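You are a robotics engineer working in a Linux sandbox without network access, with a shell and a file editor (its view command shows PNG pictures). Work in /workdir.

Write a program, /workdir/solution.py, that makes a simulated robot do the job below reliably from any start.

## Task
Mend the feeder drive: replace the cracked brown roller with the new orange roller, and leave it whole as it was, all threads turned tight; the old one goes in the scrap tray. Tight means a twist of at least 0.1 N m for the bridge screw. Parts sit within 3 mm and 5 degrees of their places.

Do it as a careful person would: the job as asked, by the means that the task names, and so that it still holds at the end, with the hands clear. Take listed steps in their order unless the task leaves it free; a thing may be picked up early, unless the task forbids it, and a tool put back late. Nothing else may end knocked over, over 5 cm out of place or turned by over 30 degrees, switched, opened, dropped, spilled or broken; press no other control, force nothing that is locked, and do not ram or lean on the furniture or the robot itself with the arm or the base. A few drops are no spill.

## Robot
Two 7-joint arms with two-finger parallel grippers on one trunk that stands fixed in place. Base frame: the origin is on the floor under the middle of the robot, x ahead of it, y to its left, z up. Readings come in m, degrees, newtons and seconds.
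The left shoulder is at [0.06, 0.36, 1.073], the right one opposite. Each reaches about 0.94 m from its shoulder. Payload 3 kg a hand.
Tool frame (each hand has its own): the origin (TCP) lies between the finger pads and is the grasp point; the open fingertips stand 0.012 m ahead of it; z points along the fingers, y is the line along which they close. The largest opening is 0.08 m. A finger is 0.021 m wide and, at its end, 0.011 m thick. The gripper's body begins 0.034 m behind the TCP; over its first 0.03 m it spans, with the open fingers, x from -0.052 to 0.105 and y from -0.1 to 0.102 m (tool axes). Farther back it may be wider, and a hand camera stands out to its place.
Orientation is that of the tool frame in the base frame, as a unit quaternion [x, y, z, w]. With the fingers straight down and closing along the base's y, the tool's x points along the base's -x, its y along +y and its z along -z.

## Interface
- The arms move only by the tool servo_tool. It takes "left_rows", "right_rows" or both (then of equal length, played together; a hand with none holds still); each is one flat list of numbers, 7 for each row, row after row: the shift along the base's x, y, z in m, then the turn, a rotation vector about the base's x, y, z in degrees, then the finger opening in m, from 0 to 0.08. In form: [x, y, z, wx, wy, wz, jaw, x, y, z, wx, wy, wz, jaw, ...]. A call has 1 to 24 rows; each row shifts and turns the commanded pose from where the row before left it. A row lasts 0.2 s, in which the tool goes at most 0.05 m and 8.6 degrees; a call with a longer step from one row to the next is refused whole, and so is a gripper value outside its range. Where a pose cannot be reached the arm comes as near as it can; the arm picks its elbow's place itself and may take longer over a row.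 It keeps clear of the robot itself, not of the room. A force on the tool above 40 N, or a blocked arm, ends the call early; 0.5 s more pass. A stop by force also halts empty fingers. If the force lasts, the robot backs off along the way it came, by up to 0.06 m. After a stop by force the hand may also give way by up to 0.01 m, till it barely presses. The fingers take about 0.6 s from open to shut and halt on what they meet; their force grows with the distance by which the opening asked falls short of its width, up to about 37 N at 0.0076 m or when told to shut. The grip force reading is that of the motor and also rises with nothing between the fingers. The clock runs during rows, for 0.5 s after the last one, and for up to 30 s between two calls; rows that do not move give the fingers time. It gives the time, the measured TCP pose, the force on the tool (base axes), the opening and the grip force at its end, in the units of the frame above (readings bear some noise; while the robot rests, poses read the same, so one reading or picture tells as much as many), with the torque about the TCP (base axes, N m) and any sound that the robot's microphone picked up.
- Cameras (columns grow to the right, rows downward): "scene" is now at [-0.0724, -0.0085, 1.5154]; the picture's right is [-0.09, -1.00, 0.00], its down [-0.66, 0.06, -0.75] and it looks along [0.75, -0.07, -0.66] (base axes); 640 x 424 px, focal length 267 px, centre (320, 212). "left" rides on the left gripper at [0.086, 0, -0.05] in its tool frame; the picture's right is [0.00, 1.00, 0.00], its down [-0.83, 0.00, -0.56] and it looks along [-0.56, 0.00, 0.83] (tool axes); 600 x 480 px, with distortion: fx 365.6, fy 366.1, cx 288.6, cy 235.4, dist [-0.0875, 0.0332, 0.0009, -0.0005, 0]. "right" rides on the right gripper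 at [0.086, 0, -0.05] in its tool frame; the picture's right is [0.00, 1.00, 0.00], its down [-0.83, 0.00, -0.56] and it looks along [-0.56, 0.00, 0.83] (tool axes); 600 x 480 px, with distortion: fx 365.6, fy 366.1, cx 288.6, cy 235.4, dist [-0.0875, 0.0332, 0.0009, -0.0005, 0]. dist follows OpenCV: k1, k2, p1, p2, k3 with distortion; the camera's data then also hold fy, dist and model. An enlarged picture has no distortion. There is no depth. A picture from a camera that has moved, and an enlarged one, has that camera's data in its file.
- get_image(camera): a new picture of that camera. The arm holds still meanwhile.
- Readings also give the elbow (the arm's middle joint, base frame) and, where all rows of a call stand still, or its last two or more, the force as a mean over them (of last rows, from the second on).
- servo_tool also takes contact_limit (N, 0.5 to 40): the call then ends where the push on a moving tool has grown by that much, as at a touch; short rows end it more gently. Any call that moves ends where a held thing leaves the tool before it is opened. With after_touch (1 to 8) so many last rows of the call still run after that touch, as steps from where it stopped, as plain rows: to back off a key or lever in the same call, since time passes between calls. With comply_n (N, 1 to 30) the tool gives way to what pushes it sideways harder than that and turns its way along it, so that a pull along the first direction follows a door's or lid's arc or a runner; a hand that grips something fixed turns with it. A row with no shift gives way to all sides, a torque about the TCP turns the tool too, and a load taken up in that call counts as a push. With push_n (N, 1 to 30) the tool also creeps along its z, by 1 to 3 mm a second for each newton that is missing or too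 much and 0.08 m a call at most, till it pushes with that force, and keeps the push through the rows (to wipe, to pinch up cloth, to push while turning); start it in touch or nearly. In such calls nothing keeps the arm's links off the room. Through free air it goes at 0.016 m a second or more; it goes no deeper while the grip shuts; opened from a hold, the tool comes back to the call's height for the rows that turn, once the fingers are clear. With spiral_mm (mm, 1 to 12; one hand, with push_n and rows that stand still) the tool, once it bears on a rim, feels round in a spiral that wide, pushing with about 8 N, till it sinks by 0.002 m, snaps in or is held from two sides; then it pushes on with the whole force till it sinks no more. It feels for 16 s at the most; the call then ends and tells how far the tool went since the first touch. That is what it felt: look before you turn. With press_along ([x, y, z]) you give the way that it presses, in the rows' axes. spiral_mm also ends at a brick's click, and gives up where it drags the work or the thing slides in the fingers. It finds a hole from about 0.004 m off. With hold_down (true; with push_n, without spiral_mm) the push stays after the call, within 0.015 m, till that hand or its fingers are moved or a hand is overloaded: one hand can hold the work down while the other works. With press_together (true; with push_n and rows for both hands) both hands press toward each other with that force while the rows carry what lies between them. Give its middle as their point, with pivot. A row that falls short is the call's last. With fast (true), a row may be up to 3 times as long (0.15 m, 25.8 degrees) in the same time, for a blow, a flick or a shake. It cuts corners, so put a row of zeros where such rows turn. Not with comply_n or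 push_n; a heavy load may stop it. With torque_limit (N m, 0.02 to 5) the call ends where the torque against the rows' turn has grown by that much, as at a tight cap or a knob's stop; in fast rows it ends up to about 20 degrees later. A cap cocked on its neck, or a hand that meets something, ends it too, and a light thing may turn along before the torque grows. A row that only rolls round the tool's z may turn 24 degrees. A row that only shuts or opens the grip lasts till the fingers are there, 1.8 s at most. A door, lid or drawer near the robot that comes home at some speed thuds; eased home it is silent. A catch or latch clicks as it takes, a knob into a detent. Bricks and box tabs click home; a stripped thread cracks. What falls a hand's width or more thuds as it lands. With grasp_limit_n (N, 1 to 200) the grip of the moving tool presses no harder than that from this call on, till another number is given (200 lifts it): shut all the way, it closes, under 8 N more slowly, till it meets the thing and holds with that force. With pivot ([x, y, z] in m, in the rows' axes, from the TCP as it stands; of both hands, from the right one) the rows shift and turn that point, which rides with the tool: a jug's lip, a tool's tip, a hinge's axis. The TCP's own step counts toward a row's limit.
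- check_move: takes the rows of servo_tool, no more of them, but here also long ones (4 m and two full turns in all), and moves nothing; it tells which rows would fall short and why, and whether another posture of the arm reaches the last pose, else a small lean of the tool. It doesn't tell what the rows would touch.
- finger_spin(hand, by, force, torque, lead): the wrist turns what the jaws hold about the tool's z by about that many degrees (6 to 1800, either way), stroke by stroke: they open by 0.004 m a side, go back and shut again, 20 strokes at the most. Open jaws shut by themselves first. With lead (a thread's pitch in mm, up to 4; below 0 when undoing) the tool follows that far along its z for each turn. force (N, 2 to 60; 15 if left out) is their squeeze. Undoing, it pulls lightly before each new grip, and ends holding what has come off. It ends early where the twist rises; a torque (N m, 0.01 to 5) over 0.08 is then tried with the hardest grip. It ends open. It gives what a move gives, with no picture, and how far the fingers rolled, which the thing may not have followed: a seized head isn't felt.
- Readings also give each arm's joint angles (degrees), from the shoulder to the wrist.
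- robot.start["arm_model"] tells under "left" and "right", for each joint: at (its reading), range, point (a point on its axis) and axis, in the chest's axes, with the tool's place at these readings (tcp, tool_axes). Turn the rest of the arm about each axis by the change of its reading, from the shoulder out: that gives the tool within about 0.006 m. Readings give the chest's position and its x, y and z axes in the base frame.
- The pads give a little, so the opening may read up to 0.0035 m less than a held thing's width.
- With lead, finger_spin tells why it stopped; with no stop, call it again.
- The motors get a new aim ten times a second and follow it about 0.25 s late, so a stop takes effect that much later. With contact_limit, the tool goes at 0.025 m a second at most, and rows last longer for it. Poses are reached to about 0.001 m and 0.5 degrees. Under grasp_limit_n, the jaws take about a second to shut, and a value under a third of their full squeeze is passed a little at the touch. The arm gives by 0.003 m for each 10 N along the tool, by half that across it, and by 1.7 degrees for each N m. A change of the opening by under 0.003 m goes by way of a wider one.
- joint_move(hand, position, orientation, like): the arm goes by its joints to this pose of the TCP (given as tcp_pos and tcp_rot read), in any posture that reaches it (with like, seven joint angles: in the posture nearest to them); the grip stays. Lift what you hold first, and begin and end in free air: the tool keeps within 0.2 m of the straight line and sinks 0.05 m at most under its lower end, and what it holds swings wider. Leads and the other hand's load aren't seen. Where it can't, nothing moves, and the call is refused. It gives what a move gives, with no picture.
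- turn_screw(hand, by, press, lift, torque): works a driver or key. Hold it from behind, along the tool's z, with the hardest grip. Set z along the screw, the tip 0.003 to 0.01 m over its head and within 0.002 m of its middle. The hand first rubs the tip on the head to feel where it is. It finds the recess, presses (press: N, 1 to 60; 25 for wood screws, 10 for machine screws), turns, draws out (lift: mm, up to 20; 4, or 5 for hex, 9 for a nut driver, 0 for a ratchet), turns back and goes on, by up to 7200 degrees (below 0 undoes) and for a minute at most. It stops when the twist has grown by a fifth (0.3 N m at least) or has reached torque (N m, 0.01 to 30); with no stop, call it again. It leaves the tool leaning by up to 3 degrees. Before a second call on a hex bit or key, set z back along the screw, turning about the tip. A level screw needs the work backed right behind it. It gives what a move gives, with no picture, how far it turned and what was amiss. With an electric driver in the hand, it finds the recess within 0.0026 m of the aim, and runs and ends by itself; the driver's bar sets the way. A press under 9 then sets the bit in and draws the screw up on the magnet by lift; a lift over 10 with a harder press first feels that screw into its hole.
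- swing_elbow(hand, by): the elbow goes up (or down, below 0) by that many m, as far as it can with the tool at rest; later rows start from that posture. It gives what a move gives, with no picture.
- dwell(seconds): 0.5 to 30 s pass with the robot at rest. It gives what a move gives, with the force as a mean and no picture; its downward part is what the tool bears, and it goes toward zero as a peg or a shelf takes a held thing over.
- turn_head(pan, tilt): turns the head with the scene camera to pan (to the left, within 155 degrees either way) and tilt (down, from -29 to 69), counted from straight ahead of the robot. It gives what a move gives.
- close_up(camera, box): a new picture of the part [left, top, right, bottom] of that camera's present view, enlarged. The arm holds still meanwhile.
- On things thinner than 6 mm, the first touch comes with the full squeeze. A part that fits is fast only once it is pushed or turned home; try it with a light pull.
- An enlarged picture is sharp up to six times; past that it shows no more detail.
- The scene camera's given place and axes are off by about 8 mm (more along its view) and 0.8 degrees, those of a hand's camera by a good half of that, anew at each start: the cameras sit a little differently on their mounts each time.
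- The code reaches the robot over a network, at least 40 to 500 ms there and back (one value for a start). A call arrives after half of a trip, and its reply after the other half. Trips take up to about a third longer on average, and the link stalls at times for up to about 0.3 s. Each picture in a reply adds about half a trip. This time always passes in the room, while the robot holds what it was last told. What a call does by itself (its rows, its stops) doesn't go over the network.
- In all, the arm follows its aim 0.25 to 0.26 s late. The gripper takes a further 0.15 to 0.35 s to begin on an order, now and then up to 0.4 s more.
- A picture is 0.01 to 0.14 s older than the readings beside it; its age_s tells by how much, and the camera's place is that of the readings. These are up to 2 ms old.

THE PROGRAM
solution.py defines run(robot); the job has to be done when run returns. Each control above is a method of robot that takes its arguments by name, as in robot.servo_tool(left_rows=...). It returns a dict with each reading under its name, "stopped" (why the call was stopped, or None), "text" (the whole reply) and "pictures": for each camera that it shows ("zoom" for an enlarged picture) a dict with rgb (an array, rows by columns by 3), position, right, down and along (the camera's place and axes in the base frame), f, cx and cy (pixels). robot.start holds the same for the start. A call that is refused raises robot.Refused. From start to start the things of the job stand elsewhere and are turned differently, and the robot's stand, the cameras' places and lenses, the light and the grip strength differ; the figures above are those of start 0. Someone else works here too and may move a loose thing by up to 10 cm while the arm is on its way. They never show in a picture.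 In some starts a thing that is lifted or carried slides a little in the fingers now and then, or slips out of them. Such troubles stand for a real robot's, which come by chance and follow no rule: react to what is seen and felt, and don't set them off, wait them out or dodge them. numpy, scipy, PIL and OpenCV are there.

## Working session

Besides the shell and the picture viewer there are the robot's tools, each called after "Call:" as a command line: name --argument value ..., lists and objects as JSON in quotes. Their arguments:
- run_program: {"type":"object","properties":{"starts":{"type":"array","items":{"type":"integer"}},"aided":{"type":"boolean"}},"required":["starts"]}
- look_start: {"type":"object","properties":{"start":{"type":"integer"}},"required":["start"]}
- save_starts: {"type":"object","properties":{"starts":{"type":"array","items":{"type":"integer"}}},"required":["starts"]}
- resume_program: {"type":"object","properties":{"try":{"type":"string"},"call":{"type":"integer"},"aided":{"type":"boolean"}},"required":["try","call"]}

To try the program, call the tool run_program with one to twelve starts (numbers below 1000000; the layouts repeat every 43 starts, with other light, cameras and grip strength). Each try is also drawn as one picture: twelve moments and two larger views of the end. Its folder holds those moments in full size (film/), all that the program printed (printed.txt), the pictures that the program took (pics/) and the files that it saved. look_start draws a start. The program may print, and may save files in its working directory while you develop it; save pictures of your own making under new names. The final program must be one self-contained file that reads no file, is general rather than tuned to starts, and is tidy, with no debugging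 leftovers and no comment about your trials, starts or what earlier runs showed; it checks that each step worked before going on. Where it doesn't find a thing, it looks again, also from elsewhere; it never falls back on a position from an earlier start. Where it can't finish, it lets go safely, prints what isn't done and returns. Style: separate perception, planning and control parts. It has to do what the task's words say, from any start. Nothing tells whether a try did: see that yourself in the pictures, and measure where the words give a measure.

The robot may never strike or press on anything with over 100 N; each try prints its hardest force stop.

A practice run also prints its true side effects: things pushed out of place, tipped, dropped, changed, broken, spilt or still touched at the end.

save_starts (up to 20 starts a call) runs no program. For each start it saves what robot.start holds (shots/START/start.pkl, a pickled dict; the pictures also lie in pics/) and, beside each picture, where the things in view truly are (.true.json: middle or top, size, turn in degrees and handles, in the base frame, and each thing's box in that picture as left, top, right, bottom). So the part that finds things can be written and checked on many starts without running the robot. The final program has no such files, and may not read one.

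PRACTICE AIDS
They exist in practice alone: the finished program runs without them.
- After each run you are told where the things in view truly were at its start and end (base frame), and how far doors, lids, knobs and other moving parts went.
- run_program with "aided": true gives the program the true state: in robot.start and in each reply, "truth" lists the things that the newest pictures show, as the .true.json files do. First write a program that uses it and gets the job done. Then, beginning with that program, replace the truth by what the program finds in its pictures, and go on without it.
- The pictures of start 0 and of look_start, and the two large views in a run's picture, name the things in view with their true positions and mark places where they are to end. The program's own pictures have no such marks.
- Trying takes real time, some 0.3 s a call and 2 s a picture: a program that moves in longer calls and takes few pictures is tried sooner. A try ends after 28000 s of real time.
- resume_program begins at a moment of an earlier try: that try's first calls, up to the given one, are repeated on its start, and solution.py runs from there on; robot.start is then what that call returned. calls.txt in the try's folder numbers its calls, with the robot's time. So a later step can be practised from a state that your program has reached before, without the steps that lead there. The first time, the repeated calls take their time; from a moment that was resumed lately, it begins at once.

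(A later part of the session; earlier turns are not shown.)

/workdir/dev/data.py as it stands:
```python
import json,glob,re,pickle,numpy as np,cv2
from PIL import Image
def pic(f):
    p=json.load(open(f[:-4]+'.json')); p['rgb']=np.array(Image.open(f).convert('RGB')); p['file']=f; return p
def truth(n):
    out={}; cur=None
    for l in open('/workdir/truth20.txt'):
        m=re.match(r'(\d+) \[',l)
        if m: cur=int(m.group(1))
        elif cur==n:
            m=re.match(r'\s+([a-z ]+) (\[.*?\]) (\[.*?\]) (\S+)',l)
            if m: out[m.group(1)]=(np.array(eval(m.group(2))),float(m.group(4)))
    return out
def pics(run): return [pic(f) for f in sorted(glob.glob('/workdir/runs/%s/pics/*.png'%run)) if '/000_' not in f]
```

```bash
cd /workdir; cat src/6_job.py; cat dev/debug.py dev/b.sh dev/ed.py
```

```text
# ======================================================================================================================
# The job
# ======================================================================================================================

class Job:
    """The steps. Each starts from what is known to be done, so that it can be tried again after a setback."""

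    def __init__(self, robot):
        self.robot = robot
        self.layout = Layout()
        self.places, self.stack = self.layout.places, self.layout.stack
        self.left, self.right = (Hand(robot, side, self.layout) for side in ("left", "right"))
        self.head_error = np.zeros(3)
        self.head_view = None
        self.home = None  # where the drive stood before it was pulled near
        self.threaded = set(SCREWS)
        self.tight = set()
        self.holster = None  # the hand's pose when it took the screwdriver
        self.hole = None
        self.doubted = []  # places where a lost part was looked for

    def steps(self):
        return [("look over the bench", self.look_over_bench),
                ("bring the drive within reach", self.pull_drive_near),
                ("take out the first screw", lambda: self.take_out(SCREWS[0])),
                ("take out the second screw", lambda: self.take_out(SCREWS[1])),
                ("take off the bridge", lambda: self.take_off(BRIDGE)),
                ("take off the spacer", lambda: self.take_off(SPACER)),
                ("take off the cracked roller", lambda: self.take_off(OLD_ROLLER)),
                ("put the cracked roller in the scrap tray", self.scrap_old_roller),
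                ("put on the new roller", lambda: self.put_on(NEW_ROLLER)),
                ("put on the spacer", lambda: self.put_on(SPACER)),
                ("put on the bridge", lambda: self.put_on(BRIDGE)),
                ("put in the first screw", lambda: self.put_in(SCREWS[0])),
                ("put in the second screw", lambda: self.put_in(SCREWS[1])),
                ("tighten the screws", self.tighten_screws),
                ("put the screwdriver back", self.return_driver),
                ("put the drive back in its place", lambda: self.slide_drive(self.home))]

    def run(self):
        undone = []
        for name, step in self.steps():
            if undone or not self.attempt(name, step):
                undone.append(name)
        self.leave()
        print("Not done: " + "; ".join(undone) if undone else "The feeder drive is mended.")

    def attempt(self, name, step):
        for setbacks in range(5):
            try:
                if setbacks:
                    self.recover()
                step()
                return True
            except (Setback, self.robot.Refused) as setback:
                print(f"Trying to {name}: {setback}")
        return False

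    def recover(self):
        for hand in (self.left, self.right):
            self.withdraw(hand)

    def withdraw(self, hand):
        """Takes a hand up and away from the work, and lays down a part that it holds."""
        hand.aim = hand.measured
        if hand.load is None:
            hand.grip(hand.jaw or min(0.08, max(hand.gap + 0.01, 0.019)))
        if hand.height < 0.3:
            hand.move(raised(hand.aim, 0.09 if hand.load is DRIVER else 0.05), 0.01)
        if isinstance(hand.load, Part):
            self.lay_down(hand)

    def leave(self):
        for action in (lambda: self.withdraw(self.left), lambda: self.withdraw(self.right), self.return_driver,
                       self.left.park, self.right.park):
            try:
                action()
            except (Setback, self.robot.Refused) as setback:
                print(f"While leaving: {setback}")

    # ---- Finding things

    @property
    def drive(self):
        return self.places[DRIVE]

    def overviews(self):
        """Views of the bench: from the head, then from the hands held high."""
        self.left.park()
        self.right.park()
        if self.head_view is None:
            self.robot.turn_head(pan=-4, tilt=44)
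            self.head_view = View(self.robot.get_image(camera="scene")["pictures"]["scene"])
        corners = self.head_view.project(grid((0.55, 1.05), (-0.55, 0.42), BENCH))
        box = np.clip([corners.min(axis=0) - 10, corners.max(axis=0) + 10], 0, self.head_view.size)
        view = View(self.robot.close_up(camera="scene", box=box.ravel().tolist())["pictures"]["zoom"])
        view.frame[:3, 3] -= self.head_error
        yield view
        for hand, y in ((self.right, -0.35), (self.right, -0.05), (self.left, 0.25)):
            hand.travel(upright((0.55, y, 1.12), 0))
            view = hand.look()
            hand.park()
            yield view

    def survey(self, things):
        missing = list(things)
        for count, view in enumerate(self.overviews()):
            for thing in list(missing):
                found = spot(view, thing)
                if found is not None:
                    self.places[thing] = found
                    missing.remove(thing)
            if count == 0 and self.places:
                self.layout.clutter = clutter(view, self.places)
            if not missing:
                return
        raise Setback("can't see the " + " or the ".join(thing.name for thing in missing))

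    def look_over_bench(self):
        self.survey([DRIVE, TRAY, DRIVER, NEW_ROLLER])
        seen = self.drive
        self.calibrate()
        error = (seen - self.drive)[:3, 3] * (1, 1, 0)
        if norm(error) < 0.045:
            self.head_error += error
        self.survey([TRAY, DRIVER, NEW_ROLLER])

    def calibrate(self):
        """Sets the right camera's tilt on the hand by the drive, which stands level, and its place by the pads."""
        hand, ups = self.right, []
        hand.travel(self.drive @ upright((0, -0.05, 0.25), 90), 0.06)
        self.places[DRIVE] = need(spot(hand.look(), DRIVE, around(self.drive, 0.13)), "the drive isn't where it was")
        for yaw in (75, 105):
            tools = [self.drive @ upright((0, -0.042, z), yaw) for z in (0.145, 0.17, 0.2)]
            hand.travel(need(self.layout.roomiest("right", tools, hand.jaw), "the drive is out of reach"))
            picture = hand.picture()
            view = hand.view_of(picture)
            in_camera = inv(view.frame) @ need(find_drive(view, self.drive, True, 1.2), "the drive isn't where it was")
            ups.append((in_camera[:3, 2], hand.aim[2, :3]))
            up_in_camera, up_in_tool = np.mean(ups, axis=0)
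            hand.mount[:3, :3] = align(hand.mount[:3, :3] @ up_in_camera, up_in_tool) @ hand.mount[:3, :3]
            hand.register(picture)
            self.places[DRIVE] = levelled(hand.aim @ hand.mount @ in_camera)

    def notice(self, view):
        """Notes where the waiting new roller lies, if it happens to be in view."""
        if NEW_ROLLER in self.places:
            seen = spot(view, NEW_ROLLER, around(self.places[NEW_ROLLER], 0.12))
            if seen is not None and confirm(view, NEW_ROLLER, seen) is not None:
                self.places[NEW_ROLLER] = seen

    def sight_drive(self, tool, jaw=None):
        """Takes the right hand to a pose given in the drive's frame, and from there measures where the drive is."""
        for _ in range(3):
            before = self.drive
            self.right.travel(need(leaned("right", before @ tool), "the drive is out of reach"), jaw)
            view = self.right.look()
            self.notice(view)
            self.places[DRIVE] = levelled(need(find_drive(view, before, BRIDGE in self.stack), "lost sight of the drive"))
            if norm((self.drive - before)[:3, 3]) < 0.01 and abs(yaw_of(inv(before) @ self.drive)) < 4:
                return view
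        raise Setback("the drive doesn't stay put")

    # ---- Sliding the drive by the bridge's knob

    def pull_drive_near(self):
        self.home = self.drive if self.home is None else self.home
        self.slide_drive(self.layout.work_place())

    def slide_drive(self, goal):
        hand, knob = self.right, BRIDGE.seat @ grasp_of(BRIDGE)
        for _ in range(3):
            if norm((goal - self.drive)[:2, 3]) < 0.008:
                return
            self.sight_drive(raised(knob, 0.05), BRIDGE.jaw)
            shift = pose((goal - self.drive)[:3, 3] * (1, 1, 0))
            ends = [need(leaned("right", tool), "the drive is out of reach")
                    for tool in (self.drive @ knob, shift @ self.drive @ knob)]
            tool = pose(ends[0][:3, 3], max(ends, key=lean_of)[:3, :3])
            hand.move(raised(tool, 0.025))
            hand.descend(tool, BRIDGE)
            hand.pinch("knob", BRIDGE.width)
            hand.move(raised(hand.aim, 0.003), rest=0)
            hand.feel(shift @ hand.aim, 20)
            hand.move(raised(hand.aim, -0.003), rest=0)
            self.places[DRIVE] = pose(hand.aim[:3, 3] - tool[:3, 3]) @ self.drive
            hand.grip(BRIDGE.jaw)
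            self.sight_drive(raised(knob, 0.05))
        raise Setback("the drive won't slide")

    # ---- Turning the screws with the fingers

    def straddle(self, screw, roll):
        """Puts the open fingers round a screw's head, just over the bridge, the wrist rolled so far from its middle."""
        hand = self.right
        self.sight_drive(upright((0, 0, 0.115), 90), screw.jaw)
        hand.move(upright(apply(self.drive @ screw.seat, (0, 0, 0.038)), hand.yaw))
        hand.roll(hand.roll_to_middle + roll)
        hand.move(raised(hand.aim, -0.01), rest=0)
        touched = hand.feel(raised(hand.aim, -0.017), 3, 0.0015)
        if not touched or hand.aim[2, 3] - self.drive[2, 3] > BRIDGE_TOP + 0.016:
            raise Setback("the fingers don't get round the screw")
        hand.move(raised(hand.aim, 0.0004), rest=0)

    def screw_holds(self):
        """Pulls lightly at the screw in the fingers."""
        hand = self.right
        hand.play([hand.row()] * 3)
        resting = hand.reading("wrist_force")[2]
        hand.move(raised(hand.aim, 0.002), rest=4)
        pull = resting - hand.reading("wrist_force")[2]
        hand.move(raised(hand.aim, -0.002), rest=0)
        return pull > 2.5

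    def swing_back(self, screw, start):
        """Lets go of a screw and takes the fingers back to where a stroke starts, clear of the bridge."""
        hand = self.right
        hand.grip(screw.jaw)
        hand.arrive([hand.row((0, 0, 0.003))] + hand.rows_to_roll(hand_yaw("right", start) - hand.yaw) +
                    [hand.row((start - raised(hand.aim, 0.003))[:3, 3]), hand.row()], start)

    def leave_screw(self, screw):
        hand = self.right
        hand.grip(screw.jaw)
        hand.move(raised(hand.aim, 0.03), rest=0)
        hand.roll(hand_yaw("right", self.drive @ grasp_of(screw)) - hand.yaw)

    def undo(self, screw):
        hand = self.right
        self.straddle(screw, -STROKE / 2)
        start = hand.aim
        for strokes in range(1, 11):
            hand.pinch(screw.name, screw.width)
            hand.roll(STROKE, LEAD)
            if strokes >= 6 and not self.screw_holds():
                self.threaded.discard(screw)
                return self.leave_screw(screw)
            self.swing_back(screw, start)
        raise Setback("it doesn't come out")

    def run_in(self, screw):
        hand, turned = self.right, 0
        self.straddle(screw, STROKE / 2)
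        start = raised(hand.aim, LEAD / 2)
        for _ in range(14):
            self.swing_back(screw, start)
            hand.pinch(screw.name, screw.width)
            hand.play(hand.rows_to_roll(-STROKE, -LEAD), torque_limit=0.11)
            stroke = hand_yaw("right", start) - hand.yaw
            turned += stroke
            if turned > 1900 or (turned > 1200 and stroke < 100):
                break
        holds = self.screw_holds()
        self.leave_screw(screw)
        if not holds:
            raise Setback("it doesn't take its thread")
        self.threaded.add(screw)

    def take_out(self, screw):
        if screw in self.threaded:
            self.undo(screw)
        self.take_off(screw)

    def put_in(self, screw):
        self.put_on(screw)
        self.run_in(screw)

    # ---- Moving the parts

    def leads(self, hand, part):
        """Places where a loose part may be: where it was last, then whatever looks like it from farther away."""
        last = self.places[part]
        yield last
        for yaw in (0, 90):
            tool = upright((*last[:2, 3], BENCH + 0.2), yaw * HANDEDNESS[hand.side]) @ pose((0.08, 0, 0))
            tool[0, 3] -= max(0, overreach(hand.side, tool[:3, 3]))
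            hand.travel(tool, 0.08)
            yield from self.likenesses(hand.look(), part, around(last, 0.18))
        for view in self.overviews():
            yield from self.likenesses(view, part, around(last, 0.3))

    def unlike_others(self, view, part):
        """A view in which the things that might be taken for a part are masked."""
        others = {thing: place for thing, place in self.layout.everything([part]).items() if thing not in (DRIVE, BRIDGE, TRAY)}
        view.clear[cv2.dilate(silhouettes(view, others), np.ones((9, 9), np.uint8)) > 0] = 0
        return view

    def likenesses(self, view, part, area):
        self.unlike_others(view, part)
        for _ in range(2):
            found = spot(view, part, area, self.doubted)
            if found is not None:
                self.doubted.append(found[:2, 3])
                yield found

    def measure(self, hand, part):
        """A loose part's pose as the hand over it sees it, or None."""
        place, small = self.places[part], part in SCREWS
        view = hand.look_closely(apply(place, part.waist)) if small else hand.look()
        found = confirm(view, part, place)
        if found is not None:
            return found
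        found = spot(self.unlike_others(hand.look() if small else view, part), part, around(place, 0.05))
        if found is None:
            return None
        point = apply(found, (0, 0, 0.75 * part.height))
        return locate(hand.look_closely(point) if small else view, part, point, self.drive)

    def find(self, hand, part, jaw):
        """Finds a loose part and leaves the open hand over it."""
        last = self.places[part]
        for place in self.leads(hand, part):
            for _ in range(4):
                self.places[part] = place
                tool = self.layout.grasp(hand.side, part, jaw)
                if tool is None:
                    break
                hand.travel(self.layout.above(hand_shape(jaw), raised(tool, 0.05)), jaw)
                place, before = self.measure(hand, part), place
                if place is None:
                    break
                if agree(part, place, before):
                    self.places[part] = place
                    return
        self.places[part] = last
        raise Setback(f"can't find the {part.name}")

    def pick_up(self, hand, part):
        jaw = part.jaw + 0.01
        self.find(hand, part, jaw)
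        tool = need(self.layout.grasp(hand.side, part, jaw), f"the {part.name} is out of reach")
        hand.travel(raised(tool, 0.025))
        hand.descend(tool, part)
        hand.pinch(part.name, part.width)
        hand.load, hand.held = part, held_as(part, self.places.pop(part), hand.aim)
        self.doubted.clear()
        hand.move(raised(hand.aim, 0.012), 0.01, rest=0)

    def lay_down(self, hand):
        """Stands the held part on a free spot; only the cracked roller goes where the left hand can take it over."""
        part = hand.load

        def cost(points):
            beyond = overreach("left", points) - 0.06
            return 20 * np.maximum(0, beyond) if part is OLD_ROLLER else 0.5 * (beyond < 0.03)

        shape = hand_shape(part.jaw + 0.01) + footprint(part, hand.held)
        tool = need(self.layout.free_spot(hand.side, shape, setting_down(part, hand.held), hand.aim, cost), "no room on the bench")
        hand.travel(raised(tool, 0.024))
        hand.feel(raised(tool, -0.006), 5)
        if hand.aim[2, 3] - tool[2, 3] > 0.006:
            self.layout.block(tool, 0.03)
            raise Setback(f"something is in the way of the {part.name}")
        hand.release(part.jaw)
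        self.places[part] = flat((*apply(tool @ hand.held, part.waist)[:2], BENCH), yaw_of(tool @ hand.held))
        hand.move(raised(hand.aim, 0.04), rest=0)

    def take_off(self, part):
        hand, grasp = self.right, part.seat @ grasp_of(part)
        if part in self.stack:
            self.sight_drive(at_height(grasp, 0.115 if BRIDGE in self.stack else 0.09), part.jaw)
            hand.move(raised(self.drive @ grasp, 0.03), rest=0)
            hand.descend(self.drive @ grasp, part)
            hand.pinch(part.name, part.width)
            held = inv(hand.aim) @ self.drive @ part.seat
            if hand.feel(raised(hand.aim, 0.004), 7):
                self.threaded |= {part} & set(SCREWS)
                raise Setback(f"the {part.name} doesn't lift")
            hand.load, hand.held = part, held
            self.stack.remove(part)
            hand.feel(raised(hand.aim, part.mouth - part.seat[2, 3] + 0.004), 10)
        else:
            self.pick_up(hand, part)
        self.lay_down(hand)

    def put_on(self, part):
        hand = self.right
        if part in self.stack:
            return
        self.pick_up(hand, part)
        for _ in range(4):
            if lean_of(hand.held) > 4:
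                self.lay_down(hand)
                self.pick_up(hand, part)
        over_pin, hover = part.mouth - part.seat[2, 3], 0.022 if part is BRIDGE else 0.012
        view = self.sight_drive(raised(part.seat, over_pin + hover) @ inv(hand.held))
        hand.held = need(fit_held(view, part, hand.aim, hand.held), f"the {part.name} has shifted in the fingers")
        if lean_of(hand.held) > 8:
            raise Setback(f"the {part.name} has tipped in the fingers")
        seated = self.drive @ part.seat @ inv(hand.held)
        hand.move(raised(seated, over_pin + 0.004), 0.01)
        hand.feel(raised(seated, -0.004), 10, 0.003, comply_n=3)
        if hand.aim[2, 3] - seated[2, 3] > 0.003:
            hand.play([hand.row()] * 2, push_n=10, spiral_mm=4)
        if hand.aim[2, 3] - seated[2, 3] > 0.003:
            raise Setback(f"the {part.name} doesn't go on its pin")
        hand.release(part.jaw)
        self.stack.append(part)
        hand.move(raised(hand.aim, 0.04), 0.01, rest=0)

    def scrap_old_roller(self):
        hand = self.left
        self.right.park()
        self.pick_up(hand, OLD_ROLLER)
        for height in (0.12, 0.05):
            tool = need(self.layout.over("left", TRAY, height, OLD_ROLLER.jaw), "the tray is out of reach")
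            hand.travel(tool)
            if height > 0.1:
                self.places[TRAY] = need(spot(hand.look(), TRAY, around(self.places[TRAY], 0.13)), "the tray isn't where it was")
        hand.feel(at_height(tool, BENCH + OLD_ROLLER.grip), 4)
        hand.release(OLD_ROLLER.jaw)
        hand.travel(raised(tool, 0.05))
        scrapped = holds_roller(hand.look(), self.places[TRAY])
        hand.park()
        if not scrapped:
            self.places[OLD_ROLLER] = self.places[TRAY]
            raise Setback("the cracked roller isn't in the tray")

    # ---- The screwdriver

    def take_driver(self):
        hand = self.right
        for _ in range(2):
            tool = need(self.layout.over("right", DRIVER, DRIVER_GRIP, 0.06), "the screwdriver is out of reach")
            hand.travel(raised(tool, 0.06), 0.06)
            view = hand.look()
            guess = need(spot(view, DRIVER, around(self.places[DRIVER], 0.04)), "the screwdriver isn't where it was")
            before, self.places[DRIVER] = self.places[DRIVER], need(fit_cap(view, guess), "can't make out the screwdriver")
            if norm((self.places[DRIVER] - before)[:3, 3]) < 0.01:
                break
        tool[:3, 3] = apply(self.places[DRIVER], (0, 0, DRIVER_GRIP))
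        hand.move(raised(tool, 0.045), rest=0)
        hand.descend(tool, DRIVER)
        hand.pinch(DRIVER.name, 0.0295)
        self.holster = hand.aim
        self.places[HOLDER] = self.places.pop(DRIVER)
        hand.load, hand.held = DRIVER, pose((0, 0, DRIVER_GRIP - 0.003))
        hand.feel(raised(hand.aim, 0.09), 15, comply_n=3)

    def measure_tip(self):
        """Finds the tip in the tool's frame: its direction from the camera, its depth by a touch on the bare bench."""
        hand = self.right
        length = hand.held[2, 3]
        bare = [(x, 0, length, 0.012) for x in (0, -0.02, -0.04)] + hand_shape(0.03)
        tool = need(self.layout.free_spot("right", bare, upright((0, 0, BENCH + length), 0), hand.aim), "no room on the bench")
        hand.travel(raised(tool, 0.015))
        guess = apply(hand.aim, hand.held[:3, 3])
        view = hand.look_closely(guess)
        ray = hand.aim[:3, :3].T @ view.ray(need(tip_pixel(view, guess), "can't see the screwdriver's tip"))
        if not hand.feel(raised(tool, -0.008), 3, 0.002):
            raise Setback("the screwdriver's tip doesn't reach the bench")
        camera = hand.mount[:3, 3]
        hand.held = pose(camera + ray * (hand.height - camera[2]) / ray[2])
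        if self.hole is None:
            self.hole = apply(self.holster, hand.held[:3, 3] * (DRIVER_GRIP - HOLDER_TOP) / hand.height)
        hand.move(raised(hand.aim, 0.02), rest=0)
        return hand.held[:3, 3]

    def tighten_screws(self):
        for screw in SCREWS:
            for _ in range(5):
                if screw not in self.tight:
                    self.tighten(screw)
            if screw not in self.tight:
                raise Setback("a screw doesn't get tight")

    def tighten(self, screw):
        """One stroke: the tip drops into the recess as it turns, and goes on in small steps till the twist is there."""
        hand, u, pressing = self.right, screw.seat[0, 3], {"push_n": 10, "hold_down": True}
        if hand.load is not DRIVER:
            self.take_driver()
        tip = self.measure_tip()
        self.sight_drive(axis_upright(tip, (u, 0, 0.075), 110))
        hand.move(axis_upright(tip, apply(self.drive, (u, 0, HEAD_TOP + 0.008)), 130))
        hand.move(raised(hand.aim, -0.005), rest=2)
        hand.play([hand.row()] * 6, **pressing)
        hand.play(hand.rows_to_roll(-110, step=8), torque_limit=0.2, **pressing)
        for _ in range(10):
            hand.play(hand.rows_to_roll(-6) + [hand.row()] * 3, **pressing)
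            if hand.reading("moment")[2] > TWIST:
                self.tight.add(screw)
                break
        hand.play(hand.rows_to_roll(3) + [hand.row()] * 2, **pressing)
        if hand.feel(raised(hand.aim, 0.015), 16, 0.005):
            raise Setback("the screwdriver sticks in the screw")

    def return_driver(self):
        hand = self.right
        if hand.load is not DRIVER:
            return
        tip, yaw = self.measure_tip(), hand_yaw("right", self.holster)
        hand.travel(axis_upright(tip, self.hole + (0, 0, 0.02), yaw))
        bottom = axis_upright(tip, (*self.hole[:2], BENCH - 0.002), yaw)
        hand.feel(bottom, 8, comply_n=2)
        if hand.aim[2, 3] - bottom[2, 3] > 0.04:
            hand.play([hand.row()] * 2, push_n=8, spiral_mm=8)
        if hand.aim[2, 3] - bottom[2, 3] > 0.015:
            raise Setback("the screwdriver doesn't go into its holder")
        hand.release(0.06)
        self.places[DRIVER] = self.places.pop(HOLDER)
        hand.move(raised(hand.aim, 0.06), rest=0)


def run(robot):
    Job(robot).run()


# ---- development only
import pickle, sys, traceback
np.set_printoptions(precision=4, suppress=True, linewidth=170)
_LOG = open('log.txt', 'w')
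_print = print
def log(*a):
    _LOG.write(' '.join(str(x) for x in a) + '\n'); _LOG.flush()
def print(*a):
    log('!!!', *a); _print(*a)
def _who():
    return '.'.join([f.name for f in traceback.extract_stack()[:-2] if (f.name in vars(Job) and f.name not in ('run','attempt')) or f.name in ('travel','feel','grip','roll','move')][-3:])
_state = {'n': 0, 'truth': {}, 'job': None}
def _truth(r):
    for t in r.get('truth') or []:
        if 'centre' in t: _state['truth'].setdefault(t['name'], []); 
    return '; '.join('%s %s %s/%s' % (t['name'].split()[-1][:6] + t['name'][0], np.round(np.array(t['centre']) * 1e3).astype(int).tolist(), t.get('yaw'), t.get('tilt')) for t in r.get('truth') or [] if 'centre' in t and not any(k in t['name'] for k in ('leaflet', 'sprocket', 'radio')))
class _Spy:
    def __init__(s, robot): s._r = robot; s.start = robot.start; s.Refused = robot.Refused
    def __getattr__(s, name):
        def call(**k):
            r = getattr(s._r, name)(**k); _state['n'] += 1
            side = 'left' if 'left_rows' in k or k.get('camera') == 'left' else 'right'
            extra = [l for l in r['text'].split('\n') if not l.startswith(('left_', 'right_', 'chest', 'head', 't:', 'left joints', 'right joints', 'truth', 'stops so far', 'picture'))]
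            if name == 'servo_tool':
                M = pose(r[side + '_tcp_pos'], Rotation.from_quat(r[side + '_tcp_rot']).as_matrix())
                log(_state['n'], side[0], _who(), 't%.0f' % r['t'], np.round(M[:3, 3] * 1e3, 1), 'y%.0f/%.1f' % (hand_yaw(side, M), lean_of(M)), 'F', r[side + '_wrist_force'], 'Mz', r[side + '_moment'][2], 'g', r[side + '_finger_gap'], ' | '.join(extra).replace("; the commanded pose now lies on the row's line, as far along as the tool got", '').replace('the force on the tool changed by as much as was asked', 'touch'))
                if 'push_n' in k or 'torque_limit' in k: log('      T:', _truth(r))
            else:
                log(_state['n'], name, k.get('camera'), _who()); log('      T:', _truth(r))
                j = _state['job']
                if j and k.get('camera') in ('left', 'right'):
                    h = getattr(j, side); _state.setdefault('meta', {})[_state['n']] = dict(aim=h.aim.copy(), mount=h.mount.copy(), gap=h.gap, measured=h.measured, who=_who(), held=h.held, load=h.load and h.load.name, places={t.name + ('2' if t is SCREWS[1] else ''): f for t, f in j.places.items()}, stack=[p.name for p in j.stack], truth=r.get('truth'))
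                    pickle.dump(_state['meta'], open('meta.pkl', 'wb'))
            return r
        return call
_fit, _search = fit, search
def fit(view, guess, edges, freedom):
    T, q = _fit(view, guess, edges, freedom)
    if not _quiet and sys._getframe(1).f_code.co_name not in ('fit_pads', '<listcomp>') and sys._getframe(2).f_code.co_name != 'fit_pads': log('      fit', sys._getframe(2 if sys._getframe(1).f_code.co_name == 'best_fit' else 1).f_code.co_name, np.round(T[:3, 3] * 1e3, 1), 'y%.1f/%.1f q%.2f' % (yaw_of(T), tilt_of(T), q), 'd', np.round((inv(guess) @ T)[:3, 3] * 1e3, 1))
    return T, q
_register = Hand.register
def register(self, picture):
    _register(self, picture); log('      mount', self.side, np.round(self.mount[:3, 3] * 1e3, 1), np.round(Rotation.from_matrix(self.mount[:3, :3]).as_euler('xyz', degrees=True), 2))
Hand.register = register
_locate = locate
def locate(view, part, *a):
    global _quiet
    _quiet = True; T = _locate(view, part, *a); _quiet = False
    log('      locate', part.name, None if T is None else (np.round(apply(T, (0, 0, part.height / 2)) * 1e3, 1), 'y%.0f/%.0f q%.2f' % (yaw_of(T), tilt_of(T), _fit(view, T, part_edges(view, T, part.pieces), (.002, .002, 1e-5, 1e-5, 1e-5, 1e-5))[1]))); return T
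_quiet = False
def search(view, clues, *a, **k):
    T, q = _search(view, clues, *a, **k); log('      search', clues[0][0], np.round(T[:3, 3] * 1e3), 'y%.0f q%.2f' % (yaw_of(T), q)); return T, q
_THINGS = {t.name: t for t in globals().values() if isinstance(t, Thing)}
class _P(pickle.Pickler):
    def persistent_id(s, o): return o.name if isinstance(o, Thing) else '#robot' if isinstance(o, _Spy) else None
class _U(pickle.Unpickler):
    def persistent_load(s, k): return _state['robot'] if k == '#robot' else _THINGS[k]
    def find_class(s, m, n): return globals()[n] if n in ('Job', 'Hand', 'Layout', 'View') else super().find_class(m, n)
_attempt = Job.attempt
def attempt(self, name, step):
    log('=====', _state['n'], name); return _attempt(self, name, step)
Job.attempt = attempt
def run(robot):
    _state['robot'] = robot = _Spy(robot); _state['job'] = job = Job(robot); job.run()
_free = Layout.free_spot
def free_spot(self, *a, **k):
    np.save('clutter.npy', self.clutter); return _free(self, *a, **k)
Layout.free_spot = free_spot
#!/bin/bash
cd /workdir; cat src/[1-6]_*.py > solution.py; [ "$1" = final ] || cat dev/debug.py $1 >> solution.py; python3 -m py_compile solution.py && wc -l solution.py
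G,T,V,P,C,J=['/workdir/src/'+f for f in ('1_geometry.py','2_things.py','3_perception.py','4_planning.py','5_control.py','6_job.py')]
def sub(f,a,b,n=1):
    s=open(f).read(); assert s.count(a)>=1,(f,a); open(f,'w').write(s.replace(a,b) if n==0 else s.replace(a,b,n))
def between(f,a,b,new):
    s=open(f).read(); i=s.index(a); j=s.index(b,i) if b else len(s); open(f,'w').write(s[:i]+new+s[j:])
```

```bash
cd /workdir; cat dev/t26.py; cat dev/lib.py; cat dev/L.sh dev/T.sh; ls; ls tries 2>/dev/null | tail; python3 dev/t26.py 039 044 2>&1 | tail -70
```

```text
# held parts: prior, fit and truth in the tool frame
exec(open('/workdir/dev/lib.py').read())
TN={'bridge':'steel bridge','spacer':'brass spacer','new roller':'new orange roller','screw':'bridge screw'}
rows={}
for run in sum((sorted(glob.glob('/workdir/runs/%s*'%r)) for r in sys.argv[1:]),[]):
  for m,v in runviews(run.split('/')[-1]):
    if 'put_on.sight' in m['who'] and m['load']:
        part=THINGS[m['load']]; ts=[t for t in m['truth'] or [] if t['name']==TN[m['load']]]
        if not ts: continue
        t=min(ts,key=lambda t:norm(t['centre']-m['aim'][:3,3])); mid=(0,0,part.height/2)
        tr=apply(inv(m['aim']),t['centre']); pr=apply(m['held'],mid)
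        out='%s true-prior %s t%d'%(run[14:17]+run[23:],np.round((tr-pr)*1e3,1)[::2],t['tilt'])
        for fr in ((0.008, 1e-5, 0.008, 1e-3, 5, 1e-3),(0.008, 1e-6, 1e-6, 1e-3, 1e-3 if part in SCREWS else 5, 1e-3)):
            if part is BRIDGE: fr=(1e-5, 3e-4, 0.008, 1e-3, 1e-3, 1e-3)
            F,q=fit_part(v,part.pieces[part is BRIDGE:],m['aim'],m['held'],fr); H=inv(m['aim'])@F
            out+=' | %s t%.0f q%.2f'%(np.round((apply(H,mid)-tr)*1e3,1)[::2],lean_of(H),q)
        rows.setdefault(m['load'],[]).append(out)
for k,r in rows.items(): print(k,*r,sep='\n  ')
import sys,glob; sys.path.insert(0,'/workdir/dev')
import data, pickle
from PIL import Image,ImageDraw
for f in sorted(glob.glob('/workdir/src/[1-6]_*.py')): exec(compile(open(f).read(),f,'exec'))
np.set_printoptions(precision=4,suppress=True,linewidth=170)
def draw(view,frame,edges,k=3,pad=25,size=None,text=''):
    px=view.project(apply(frame,edges[:,:3])); lo=np.maximum(px.min(0)-pad,0).astype(int); hi=np.minimum(px.max(0)+pad,view.size).astype(int)
    if size: k=min(size[0]/(hi[0]-lo[0]),size[1]/(hi[1]-lo[1]))
    im=Image.fromarray(view.image[lo[1]:hi[1],lo[0]:hi[0]].astype(np.uint8)); im=im.resize((int(im.width*k),int(im.height*k)),Image.BICUBIC); d=ImageDraw.Draw(im)
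    for u,v in (px-lo)*k: d.ellipse([u-1,v-1,u+1,v+1],fill=(0,255,255))
    d.text((3,3),text,fill=(255,255,0)); return im
def sheet(ims,cols,out='/workdir/m.png'):
    w=max(i.width for i in ims); h=max(i.height for i in ims); W=Image.new('RGB',(cols*w,h*((len(ims)+cols-1)//cols)))
    for k,im in enumerate(ims): W.paste(im,(k%cols*w,k//cols*h))
    W.save(out)

MOUNT=pose([.086,0,-.05],Rotation.from_matrix(np.array([[0,1,0],[-.8272,0,-.5619],[-.5619,0,.8272]]).T).as_matrix())
def handview(p,gap=.08):
    v=View(p)
    if '_right' in p['file'] or '_left' in p['file']: v.mask_fingers(v.frame@inv(MOUNT),gap)
    return v
def runviews(run):
    """[(meta, View)] for the hand pictures of a run"""
    import json
    meta=pickle.load(open(f'/workdir/runs/{run}/meta.pkl','rb'))
    files=[f for f in sorted(glob.glob(f'/workdir/runs/{run}/pics/*.png')) if '/000_' not in f and ('_right' in f or '_left' in f or ('_zoom' in f and data.pic(f)['position'][2]<1.35))]
    out=[]
    for (n,m),f in zip(sorted(meta.items()),files):
        aim=pose((m['aim'][:3,3]),m['measured'][:3,:3]); v=View(data.pic(f),aim@m['mount']); v.file=f
        if '_zoom' not in f: v.mask_fingers(aim,m['gap'])
        m['n']=n; m['aim']=aim; out.append((m,v))
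    return out
THINGS={t.name:t for t in list(globals().values()) if isinstance(t,Thing)}; THINGS['screw']=SCREWS[0]; THINGS['screw2']=SCREWS[1]
def layout_of(run,which=-1):
    meta=pickle.load(open(f'/workdir/runs/{run}/meta.pkl','rb')); ms=[meta[k] for k in sorted(meta)]
    zs=[f for f in sorted(glob.glob(f'/workdir/runs/{run}/pics/*zoom.png'))]
    L=Layout(); L.places.update({THINGS[k]:v for k,v in ms[which]['places'].items()})
    import os
    if os.path.exists(f'/workdir/runs/{run}/clutter.npy'): L.clutter=np.load(f'/workdir/runs/{run}/clutter.npy')
    else:
        v=View(data.pic(zs[1])); P={THINGS[k]:v_ for k,v_ in ms[3]['places'].items()}; P[DRIVE]=ms[2]['places']['feeder drive']
        v.frame[:3,3]-=(spot(v,DRIVE)-P[DRIVE])[:3,3]*(1,1,0); L.clutter=clutter(v,P)
    return L
def topmap(L,text='',k=2):
    H=L.clutter; im=np.full(H.shape+(3,),200,np.uint8); im[H==NO_BENCH]=60; im[H==LOW]=(120,120,220); im[H==TALL]=(40,40,160)
    im[(overreach('right',CELLS)>0)&(H==0)]=150; im[(abs(overreach('left',CELLS)-.05)<.003)]=(0,160,0)
    for t,f in L.places.items(): im[cells_of(apply(f,t.top))]=(220,60,30)
    im=Image.fromarray(im[::-1,::-1]).resize((H.shape[1]*k,H.shape[0]*k),0); ImageDraw.Draw(im).text((3,3),text,fill=(255,255,0)); return im
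#!/bin/bash
# L.sh run [from] [to] : log lines between two call numbers
f=$(ls -d /workdir/runs/$1 2>/dev/null || ls -d /workdir/runs/$1* | tail -1)/log.txt
awk -v a=${2:-0} -v b=${3:-99999} -v T=${T:-0} '/^[0-9]+ /{n=$1} n>=a && n<=b && (T || !/^ +T:/)' $f | cut -c1-${W:-210}
#!/bin/bash
# T.sh run from to pattern : log with the truth of things that match
T=1 W=3000 /workdir/dev/L.sh $1 $2 $3 | python3 -c "
import sys,re
last=None
for l in sys.stdin:
    l=l.rstrip()
    if l.strip().startswith('T:'):
        l='; '.join(x.strip() for x in l.split('T:')[1].split(';') if re.search('$4',x))
        if l and l!=last: print('      T',l)
        last=l
    else: print(l.replace('; the commanded pose is now the measured one','').replace('approached as far as the arm can: ','')[:${W:-230}])"
__pycache__
dev
m.png
m1.png
m2.png
mont.py
o.txt
pics
reach.py
runs
shots
solution.py
src
start0
truth20.txt
new roller
  03910 true-prior [-0.7 -0.7] t0 | [0.5 0.8] t0 q0.94 | [0.8 0.7] t0 q0.87
  03911 true-prior [-2.8 -0. ] t0 | [ 3.9 -0.9] t1 q0.98 | [2.7 0. ] t3 q0.67
  03912 true-prior [-1.9  0.7] t0 | [0.9 0.8] t1 q0.96 | [ 2.9 -0.7] t2 q0.49
  03914 true-prior [-3.3  0.3] t0 | [ 0.8 -0.6] t0 q0.88 | [ 0.5 -0.3] t0 q0.95
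  03915 true-prior [-2. -1.] t0 | [2.1 0.4] t0 q0.98 | [1.4 1. ] t1 q0.82
  03916 true-prior [ 0.2 -0.8] t0 | [0.4 1.2] t1 q0.99 | [1.  0.8] t0 q0.75
  03917 true-prior [-0.7 -0. ] t0 | [1.6 0.4] t0 q0.80 | [2.2 0. ] t0 q0.75
  03918 true-prior [0.2 0.2] t1 | [ 0.5 -0.1] t0 q0.96 | [ 0.7 -0.2] t0 q0.90
  03919 true-prior [-0.7  0.3] t0 | [0.5 0.2] t0 q0.99 | [ 1.1 -0.3] t1 q0.79
  0398 true-prior [-0.2 -1.8] t0 | [-0.2  2.1] t1 q0.94 | [0.2 1.8] t0 q0.95
  0440 true-prior [ 0.2 -0.9] t0 | [-0.  -0.3] t0 q0.75 | [-1.4  0.9] t2 q0.65
  0441 true-prior [-0.6 -1.1] t0 | [1. 1.] t0 q0.95 | [0.9 1.1] t1 q0.94
  04410 true-prior [-0.8 -0.3] t0 | [1.6 0.1] t0 q0.98 | [1.3 0.3] t1 q0.95
spacer
  03910 true-prior [-1.1 -1.1] t0 | [1.9 0.7] t1 q0.90 | [1.3 1.1] t2 q0.94
  03911 true-prior [-0.1  0.6] t1 | [ 2.  -0.1] t2 q1.00 | [ 2.7 -0.6] t1 q0.97
  03912 true-prior [-1.  -0.3] t2 | [0.8 0.4] t3 q0.87 | [0.9 0.3] t3 q0.87
  03914 true-prior [-2.   0.3] t0 | [ 2.1 -0.4] t1 q1.00 | [ 2.  -0.3] t2 q1.00
  03915 true-prior [-1.7  0.3] t0 | [ 1.9 -0.2] t2 q0.95 | [ 2.  -0.3] t1 q0.95
  03916 true-prior [ 0.2 -0.5] t1 | [-0.3  0.3] t3 q0.95 | [-0.6  0.5] t3 q0.90
  03917 true-prior [0.6 0.4] t0 | [ 0.2 -0.7] t2 q0.85 | [-0.2 -0.4] t2 q0.80
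  03918 true-prior [0.1 0.3] t0 | [ 0.9 -1.1] t2 q0.84 | [-0.3 -0.3] t4 q0.80
  03919 true-prior [0.4 0.6] t0 | [ 1.4 -0.7] t1 q1.00 | [ 1.3 -0.6] t1 q1.00
  0398 true-prior [0.9 0.7] t0 | [ 2.  -0.7] t0 q0.97 | [ 2.  -0.7] t0 q0.98
  0440 true-prior [-0.5 -0.1] t0 | [ 1.2 -0.5] t1 q0.90 | [0.5 0. ] t2 q0.90
  0441 true-prior [-1.4 -0.2] t0 | [ 1.7 -0.1] t1 q0.99 | [1.3 0.1] t1 q0.97
  04410 true-prior [-0.6 -0.2] t0 | [ 2.5 -1.4] t1 q0.92 | [0.1 0.2] t5 q0.75
  04410 true-prior [-0.2 -0.3] t0 | [1.  0.1] t1 q0.88 | [0.7 0.3] t1 q0.90
bridge
  03911 true-prior [-1.5  1.5] t0 | [ 1.5 -1.4] t0 q0.59 | [ 1.5 -1.4] t0 q0.59
  03912 true-prior [-0.1  0.4] t0 | [ 0.1 -1.8] t0 q0.48 | [ 0.1 -1.8] t0 q0.48
  03914 true-prior [-1.2 -0. ] t0 | [ 1.2 -0.4] t0 q0.71 | [ 1.2 -0.4] t0 q0.71
  03915 true-prior [ 0.9 -1.6] t0 | [-0.9  1.7] t0 q0.41 | [-0.9  1.7] t0 q0.41
  03917 true-prior [0. 1.] t0 | [-0.  -0.9] t0 q0.42 | [-0.  -0.9] t0 q0.42
  03918 true-prior [-1.   1.4] t0 | [ 1.  -1.9] t0 q0.55 | [ 1.  -1.9] t0 q0.55
  03919 true-prior [-1.   0.6] t0 | [ 1.  -0.5] t0 q0.53 | [ 1.  -0.5] t0 q0.53
  0440 true-prior [1.5 0.5] t0 | [-1.5  0.7] t0 q0.55 | [-1.5  0.7] t0 q0.55
  0441 true-prior [ 3.7 -0.6] t0 | [-3.7  0.9] t0 q0.46 | [-3.7  0.9] t0 q0.46
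screw
  0440 true-prior [ 1.9 -1.9] t1 | [ 2.4 -1.3] t3 q0.58 | [-2.9  1.9] t0 q0.54
  0440 true-prior [ 1.5 -1.8] t0 | [0.6 0.8] t1 q0.59 | [-1.1  1.8] t0 q0.57
  0440 true-prior [ 0.1 -2.4] t0 | [-2.6  3.2] t7 q0.63 | [-1.2  2.4] t0 q0.44
  0441 true-prior [ 1.4 -0.9] t1 | [-0.1  0.7] t1 q0.91 | [-0.4  0.9] t0 q0.94
  0441 true-prior [-0.5 -0.4] t0 | [ 0.4 -0.4] t2 q0.89 | [-0.8  0.4] t0 q0.76
```

```bash
cd /workdir; ls runs | tail -20; cat dev/S.py; for r in runs/039* runs/044*; do echo $r; grep -h -E "put_on(\.feel|\.move)? t" $r/log.txt | grep -B1 -A1 "put_on.feel" | grep -v "^--" | awk '{print}' | cut -c1-200 | grep -E "put_on t" ; done
```

```text
040_start5
040_start6
040_start7
040_start9
041_start0
041_start1
041_start10
041_start13
041_start16
041_start8
042_start12
042_start2
042_start3
042_start5
043_start0
043_start1
043_start10
044_start0
044_start1
044_start10
# summary of a run
import sys,glob,re
for d in sorted(glob.glob('/workdir/runs/%s*'%sys.argv[1]),key=lambda d:int(d.split('start')[1])):
    L=open(d+'/log.txt').read().split('\n'); n=0; out=[]
    for l in L:
        m=re.match(r'(\d+) ',l)
        if m: n=int(m.group(1))
        if l.startswith('!!!') and 'mended' not in l: out.append('%d:%s'%(n,l[4:].replace('Trying to ','')))
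        if '40 N' in l: out.append('%d:40N'%n)
    print(d.split('_')[-1],*out,sep='\n   ' if len(out)>1 else ' ')
runs/039_start10
162 r put_on t318 [694.  -44.7 775.3] y62/0.2 F [-0.6, 0.0, 0.6] Mz 0.04 g 0.0345 the right tool went since the first touch: [-0.0005, -0.0006, -0.0348] | stopped in row 2 (right hand): it sank and be
runs/039_start11
170 r put_on t368 [654.5 -62.3 809.7] y-16/0.1 F [0.1, -0.2, -0.7] Mz 0.01 g 0.0153 the right tool went since the first touch: [-0.0029, -0.0006, -0.0081] | stopped in row 2 (right hand): it sank and 
runs/039_start12
159 r put_on t304 [662.2 -46.6 777. ] y38/0.2 F [0.4, -0.3, 0.4] Mz -0.05 g 0.035 the right tool went since the first touch: [-0.0013, -0.0013, -0.0354] | stopped in row 2 (right hand): it sank and be
184 r put_on t349 [675.  -23.9 808.3] y-27/0.3 F [-0.8, 0.1, -0.3] Mz 0.05 g 0.0157 the right tool went since the first touch: [0.0, -0.0001, -0.0061] | stopped in row 2 (right hand): it sank and bear
runs/039_start13
runs/039_start14
147 r put_on t319 [723.1 -98.6 776.2] y90/0.8 F [-0.4, -0.6, 1.6] Mz 0.01 g 0.0344 the right tool went since the first touch: [-0.0002, -0.002, -0.0359] | stopped in row 2 (right hand): it sank and be
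runs/039_start15
160 r put_on t332 [ 701.  -133.1  775.5] y33/0.3 F [0.1, -0.9, 1.0] Mz -0.01 g 0.0342 the right tool went since the first touch: [-0.0003, -0.0005, -0.0342] | stopped in row 2 (right hand): it sank an
runs/039_start16
193 r put_on t394 [694.2 -95.3 775.5] y40/0.3 F [0.3, -1.1, 0.5] Mz 0.01 g 0.0343 the right tool went since the first touch: [-0.001, -0.0022, -0.0359] | stopped in row 2 (right hand): it sank and bea
runs/039_start17
runs/039_start18
171 r put_on t348 [ 748.3 -105.4  788.8] y6/0.2 F [-0.4, 0.0, 0.8] Mz 0.0 g 0.0188 the right tool went since the first touch: [-0.0029, 0.0012, -0.018] | stopped in row 2 (right hand): it sank and bea
runs/039_start19
147 r put_on t341 [672.5 -90.8 776.7] y70/0.0 F [0.4, 0.3, 1.6] Mz -0.03 g 0.0348 the right tool went since the first touch: [-0.0011, -0.0011, -0.0346] | stopped in row 2 (right hand): it sank and be
160 r put_on t371 [672.8 -90.6 789.9] y5/0.3 F [0.6, 0.3, 0.2] Mz -0.03 g 0.0175 the right tool went since the first touch: [-0.001, -0.0004, -0.0005] | stopped in row 2 (right hand): it sank and bear
runs/039_start8
runs/044_start0
222 r put_in.put_on t471 [ 797.6 -211.3  804.7] y53/2.4 F [-0.3, -0.3, 1.9] Mz 0.02 g 0.0095 the right tool went since the first touch: [-0.0063, -0.0041, -0.0027] | stopped in row 2 (right hand): it 
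241 r put_in.put_on t514 [ 799.7 -210.6  803.3] y53/0.5 F [-0.6, -0.2, 0.7] Mz -0.01 g 0.0096 the right tool went since the first touch: [-0.0041, -0.0021, -0.0041] | stopped in row 2 (right hand): it
301 r put_in.put_on t639 [ 683.3 -128.5  805.6] y53/6.3 F [1.3, -0.1, -0.1] Mz 0.01 g 0.0097 the right tool went since the first touch: [-0.0021, 0.0007, -0.002] | stopped in row 2 (right hand): it sa
runs/044_start1
194 r put_on t420 [ 689.2 -117.   775.6] y16/0.3 F [-1.0, -0.2, 1.1] Mz 0.01 g 0.0352 the right tool went since the first touch: [-0.0003, -0.0002, -0.0342] | stopped in row 2 (right hand): it sank an
222 r put_on t485 [ 706.2 -105.   808.3] y-49/0.3 F [-1.2, -0.2, 2.6] Mz 0.0 g 0.0155 the right tool went since the first touch: [0.0007, -0.0022, -0.008] | stopped in row 2 (right hand): it sank and 
runs/044_start10
196 r put_on t396 [704.4 -53.4 800.4] y-4/0.9 F [0.1, 0.6, 0.6] Mz -0.04 g 0.0175 the right tool went since the first touch: [-0.0018, -0.0002, -0.0063] | stopped in row 2 (right hand): it sank and be
213 r put_on t434 [701.2 -54.4 790.9] y-3/0.8 F [-0.7, -1.0, 1.3] Mz -0.05 g 0.0188 the right tool went since the first touch: [-0.0008, -0.0009, -0.0007] | stopped in row 2 (right hand): it sank and 
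```

```bash
cd /workdir; grep -n "=====\|!!!" runs/044_start0/log.txt; W=200 dev/L.sh 044_start0 175 215
```

```text
3:===== 0 look over the bench
37:===== 14 bring the drive within reach
56:===== 26 take out the first screw
109:===== 72 take out the second screw
162:===== 118 take off the bridge
178:===== 130 take off the spacer
193:===== 141 take off the cracked roller
208:===== 152 put the cracked roller in the scrap tray
234:===== 170 put on the new roller
262:===== 185 put on the spacer
283:===== 198 put on the bridge
308:===== 211 put in the first screw
332:!!! Trying to put in the first screw: the screw doesn't go on its pin
425:===== 288 put in the second screw
512:===== 348 tighten the screws
568:===== 383 put the screwdriver back
578:===== 391 put the drive back in its place
600:!!! The feeder drive is mended.
175 r put_on.pick_up.travel t365 [ 694.5 -413.9  782.6] y75/0.3 F [0.0, -0.2, -0.9] Mz 0.01 g 0.0554 
176 r put_on.pick_up.feel t367 [ 695.7 -412.8  755.9] y75/0.3 F [-0.4, 0.3, -0.2] Mz -0.01 g 0.0554 
177 r put_on.pick_up.grip t369 [ 695.7 -412.9  755.9] y75/0.3 F [-0.6, -0.2, -0.4] Mz -0.04 g 0.0345 
178 r put_on.pick_up.move t370 [ 697.8 -414.   769. ] y75/0.3 F [1.0, 0.4, -0.2] Mz 0.0 g 0.0345 
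179 r put_on.sight_drive.travel t376 [ 749.5 -238.5  885. ] y108/0.4 F [-0.5, 0.6, -0.8] Mz 0.02 g 0.0345 
180 r put_on.sight_drive.travel t378 [ 765.1 -181.5  823.9] y119/0.5 F [0.0, -0.3, -0.2] Mz 0.0 g 0.0345 
181 get_image right put_on.sight_drive
      fit fit_drive [ 744.3 -167.5  740.3] y-36.9/0.2 q0.80 d [-1.4  0.2 -0. ]
      fit fit_part [ 764.4 -181.8  825.3] y-61.2/179.4 q0.74 d [ 0.2 -0.  -1.2]
      fit fit_part [ 764.4 -181.8  825.3] y-61.2/179.4 q0.75 d [ 0. -0. -0.]
182 r put_on.move t380 [ 762.  -181.1  814.7] y118/0.1 F [0.3, 0.3, -0.5] Mz 0.02 g 0.0345 
183 r put_on.feel t384 [ 762.9 -182.7  773.8] y118/0.1 F [-1.8, -1.8, 5.9] Mz 0.01 g 0.0345 
184 r put_on.grip t385 [ 762.9 -182.7  773.8] y118/0.1 F [0.4, -0.6, 0.2] Mz -0.01 g 0.0457 
185 r put_on.move t387 [ 762.2 -181.4  809.7] y118/0.1 F [-0.5, 0.3, -0.6] Mz 0.0 g 0.0457 
===== 185 put on the spacer
186 r pick_up.find.travel t390 [ 688.8 -274.1  800.9] y105/0.3 F [0.3, -0.1, 0.9] Mz -0.01 g 0.0417 
187 get_image right pick_up.find.measure
      fit fit_part [ 689.3 -276.4  747. ] y-0.0/0.0 q0.73 d [-0.7 -1.4  0. ]
      fit fit_part [ 689.3 -276.4  747. ] y-0.0/0.0 q0.73 d [ 0. -0.  0.]
188 r put_on.pick_up.travel t395 [ 687.7 -276.6  777.2] y-60/0.2 F [-0.1, 0.5, 0.2] Mz -0.03 g 0.0417 
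189 r put_on.pick_up.travel t396 [ 687.6 -276.7  777.3] y-60/0.2 F [0.7, 0.0, 1.2] Mz -0.02 g 0.0417 
190 r put_on.pick_up.feel t398 [ 689.5 -275.8  752.3] y-60/0.2 F [-0.6, -0.1, 0.5] Mz 0.0 g 0.0417 
191 r put_on.pick_up.grip t400 [ 689.5 -275.7  752. ] y-60/0.2 F [0.1, 1.1, 0.5] Mz -0.01 g 0.0185 
192 r put_on.pick_up.move t401 [ 689.5 -276.7  763.6] y-60/0.2 F [0.4, 0.4, -0.2] Mz 0.0 g 0.0185 
193 r put_on.sight_drive.travel t406 [ 763.6 -182.2  819.1] y53/0.1 F [-0.7, -0.8, 0.1] Mz 0.0 g 0.0185 
194 get_image right put_on.sight_drive
      fit fit_drive [ 745.2 -168.1  740.2] y-36.8/0.1 q0.83 d [ 1.1 -0.  -0.1]
      fit fit_part [ 762.4 -182.3  820.5] y-127.0/178.9 q0.88 d [ 0.9 -0.  -0.5]
      fit fit_part [ 762.4 -182.3  820.5] y-127.0/178.9 q0.90 d [ 0. -0. -0.]
195 r put_on.move t408 [ 761.6 -180.9  812.1] y53/1.3 F [0.3, 0.3, -0.9] Mz -0.02 g 0.0185 
196 r put_on.feel t410 [ 763.6 -181.8  790.4] y53/1.3 F [-0.1, -1.1, 0.6] Mz 0.01 g 0.0185 stopped in row 9 (right hand): touch
197 r put_on.grip t412 [ 763.5 -181.8  790.4] y53/1.3 F [-0.3, 0.5, -0.6] Mz -0.04 g 0.0311 
198 r put_on.move t414 [ 763.6 -182.   829.9] y53/1.1 F [-0.6, 0.5, 0.4] Mz -0.01 g 0.0311 
===== 198 put on the bridge
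199 r pick_up.find.travel t419 [ 718.2 -470.4  813.4] y84/0.2 F [0.5, 0.5, 0.1] Mz 0.02 g 0.0395 
200 get_image right pick_up.find.measure
      fit fit_part [ 721.5 -468.1  756.3] y0.1/0.0 q0.64 d [ 1.5  1.9 -0. ]
      fit fit_part [ 721.5 -468.1  756.3] y0.1/0.0 q0.64 d [-0.  0. -0.]
201 r put_on.pick_up.travel t421 [ 721.2 -467.4  786.3] y84/0.4 F [0.0, -0.2, 0.0] Mz -0.03 g 0.0395 
202 r put_on.pick_up.feel t423 [ 721.6 -467.4  762.9] y84/0.4 F [-0.5, 0.1, 0.6] Mz -0.03 g 0.0395 
203 r put_on.pick_up.grip t424 [ 721.6 -467.4  763. ] y84/0.4 F [-0.3, 0.0, 0.5] Mz 0.01 g 0.0156 
204 r put_on.pick_up.move t426 [ 722.3 -467.3  772.1] y84/0.4 F [0.0, 0.0, -1.8] Mz -0.03 g 0.0156 
205 r put_on.sight_drive.travel t431 [ 736.9 -274.6  962.1] y64/0.3 F [0.8, 0.8, -1.8] Mz 0.0 g 0.0156 
206 r put_on.sight_drive.travel t435 [ 742.7 -169.5  837.6] y53/0.2 F [0.1, 0.1, -1.6] Mz 0.04 g 0.0156 
207 get_image right put_on.sight_drive
      fit fit_drive [ 744.7 -168.6  740.8] y-36.9/0.2 q0.73 d [-0.1 -0.7  0.6]
      fit fit_drive [ 744.7 -168.6  740.8] y-36.9/0.2 q0.73 d [-0.1 -0.7  0.6]
      fit fit_drive [ 744.7 -168.6  740.8] y-36.9/0.2 q0.73 d [-0.1 -0.7  0.6]
      fit fit_drive [ 741.4 -170.3  741.1] y-34.5/0.1 q0.26 d [-1.9 -3.9  0.9]
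      fit fit_drive [ 749.2 -167.1  740.8] y-40.3/0.1 q0.20 d [2.4 3.4 0.6]
      fit fit_part [ 743.9 -168.8  837.6] y-126.5/179.8 q0.55 d [ 0.  -0.   1.2]
      fit fit_part [ 743.9 -168.8  837.6] y-126.5/179.8 q0.55 d [ 0. -0.  0.]
208 r put_on.move t437 [ 745.6 -169.3  823. ] y53/0.2 F [-0.2, 0.1, -1.4] Mz -0.01 g 0.0156 
209 r put_on.feel t439 [ 744.9 -168.9  808.4] y53/0.4 F [0.5, 0.4, 2.3] Mz -0.06 g 0.0156 
210 r put_on.grip t441 [ 744.8 -169.   808.4] y53/0.2 F [0.6, 0.5, 0.0] Mz 0.04 g 0.0303 
211 r put_on.move t443 [ 745.6 -169.1  846.4] y53/0.2 F [0.7, 0.3, 0.1] Mz 0.0 g 0.0303 
===== 211 put in the first screw
212 r pick_up.find.travel t446 [ 676.8 -246.2  805.8] y30/0.4 F [0.4, 0.0, -0.3] Mz 0.0 g 0.0292 
213 close_up right pick_up.find.measure
      fit fit_part [ 675.5 -244.2  750.3] y-0.0/0.0 q0.55 d [ 0.5  0.8 -0. ]
      fit fit_part [ 675.5 -244.2  750.3] y-0.0/0.0 q0.56 d [ 0.  0. -0.]
214 r put_on.pick_up.travel t448 [ 675.5 -247.4  779.8] y30/0.4 F [0.5, 0.0, 0.2] Mz -0.02 g 0.0292 
215 r put_on.pick_up.feel t451 [ 676.7 -244.1  753.7] y30/0.4 F [-0.5, -0.1, -0.5] Mz -0.01 g 0.0292 
```

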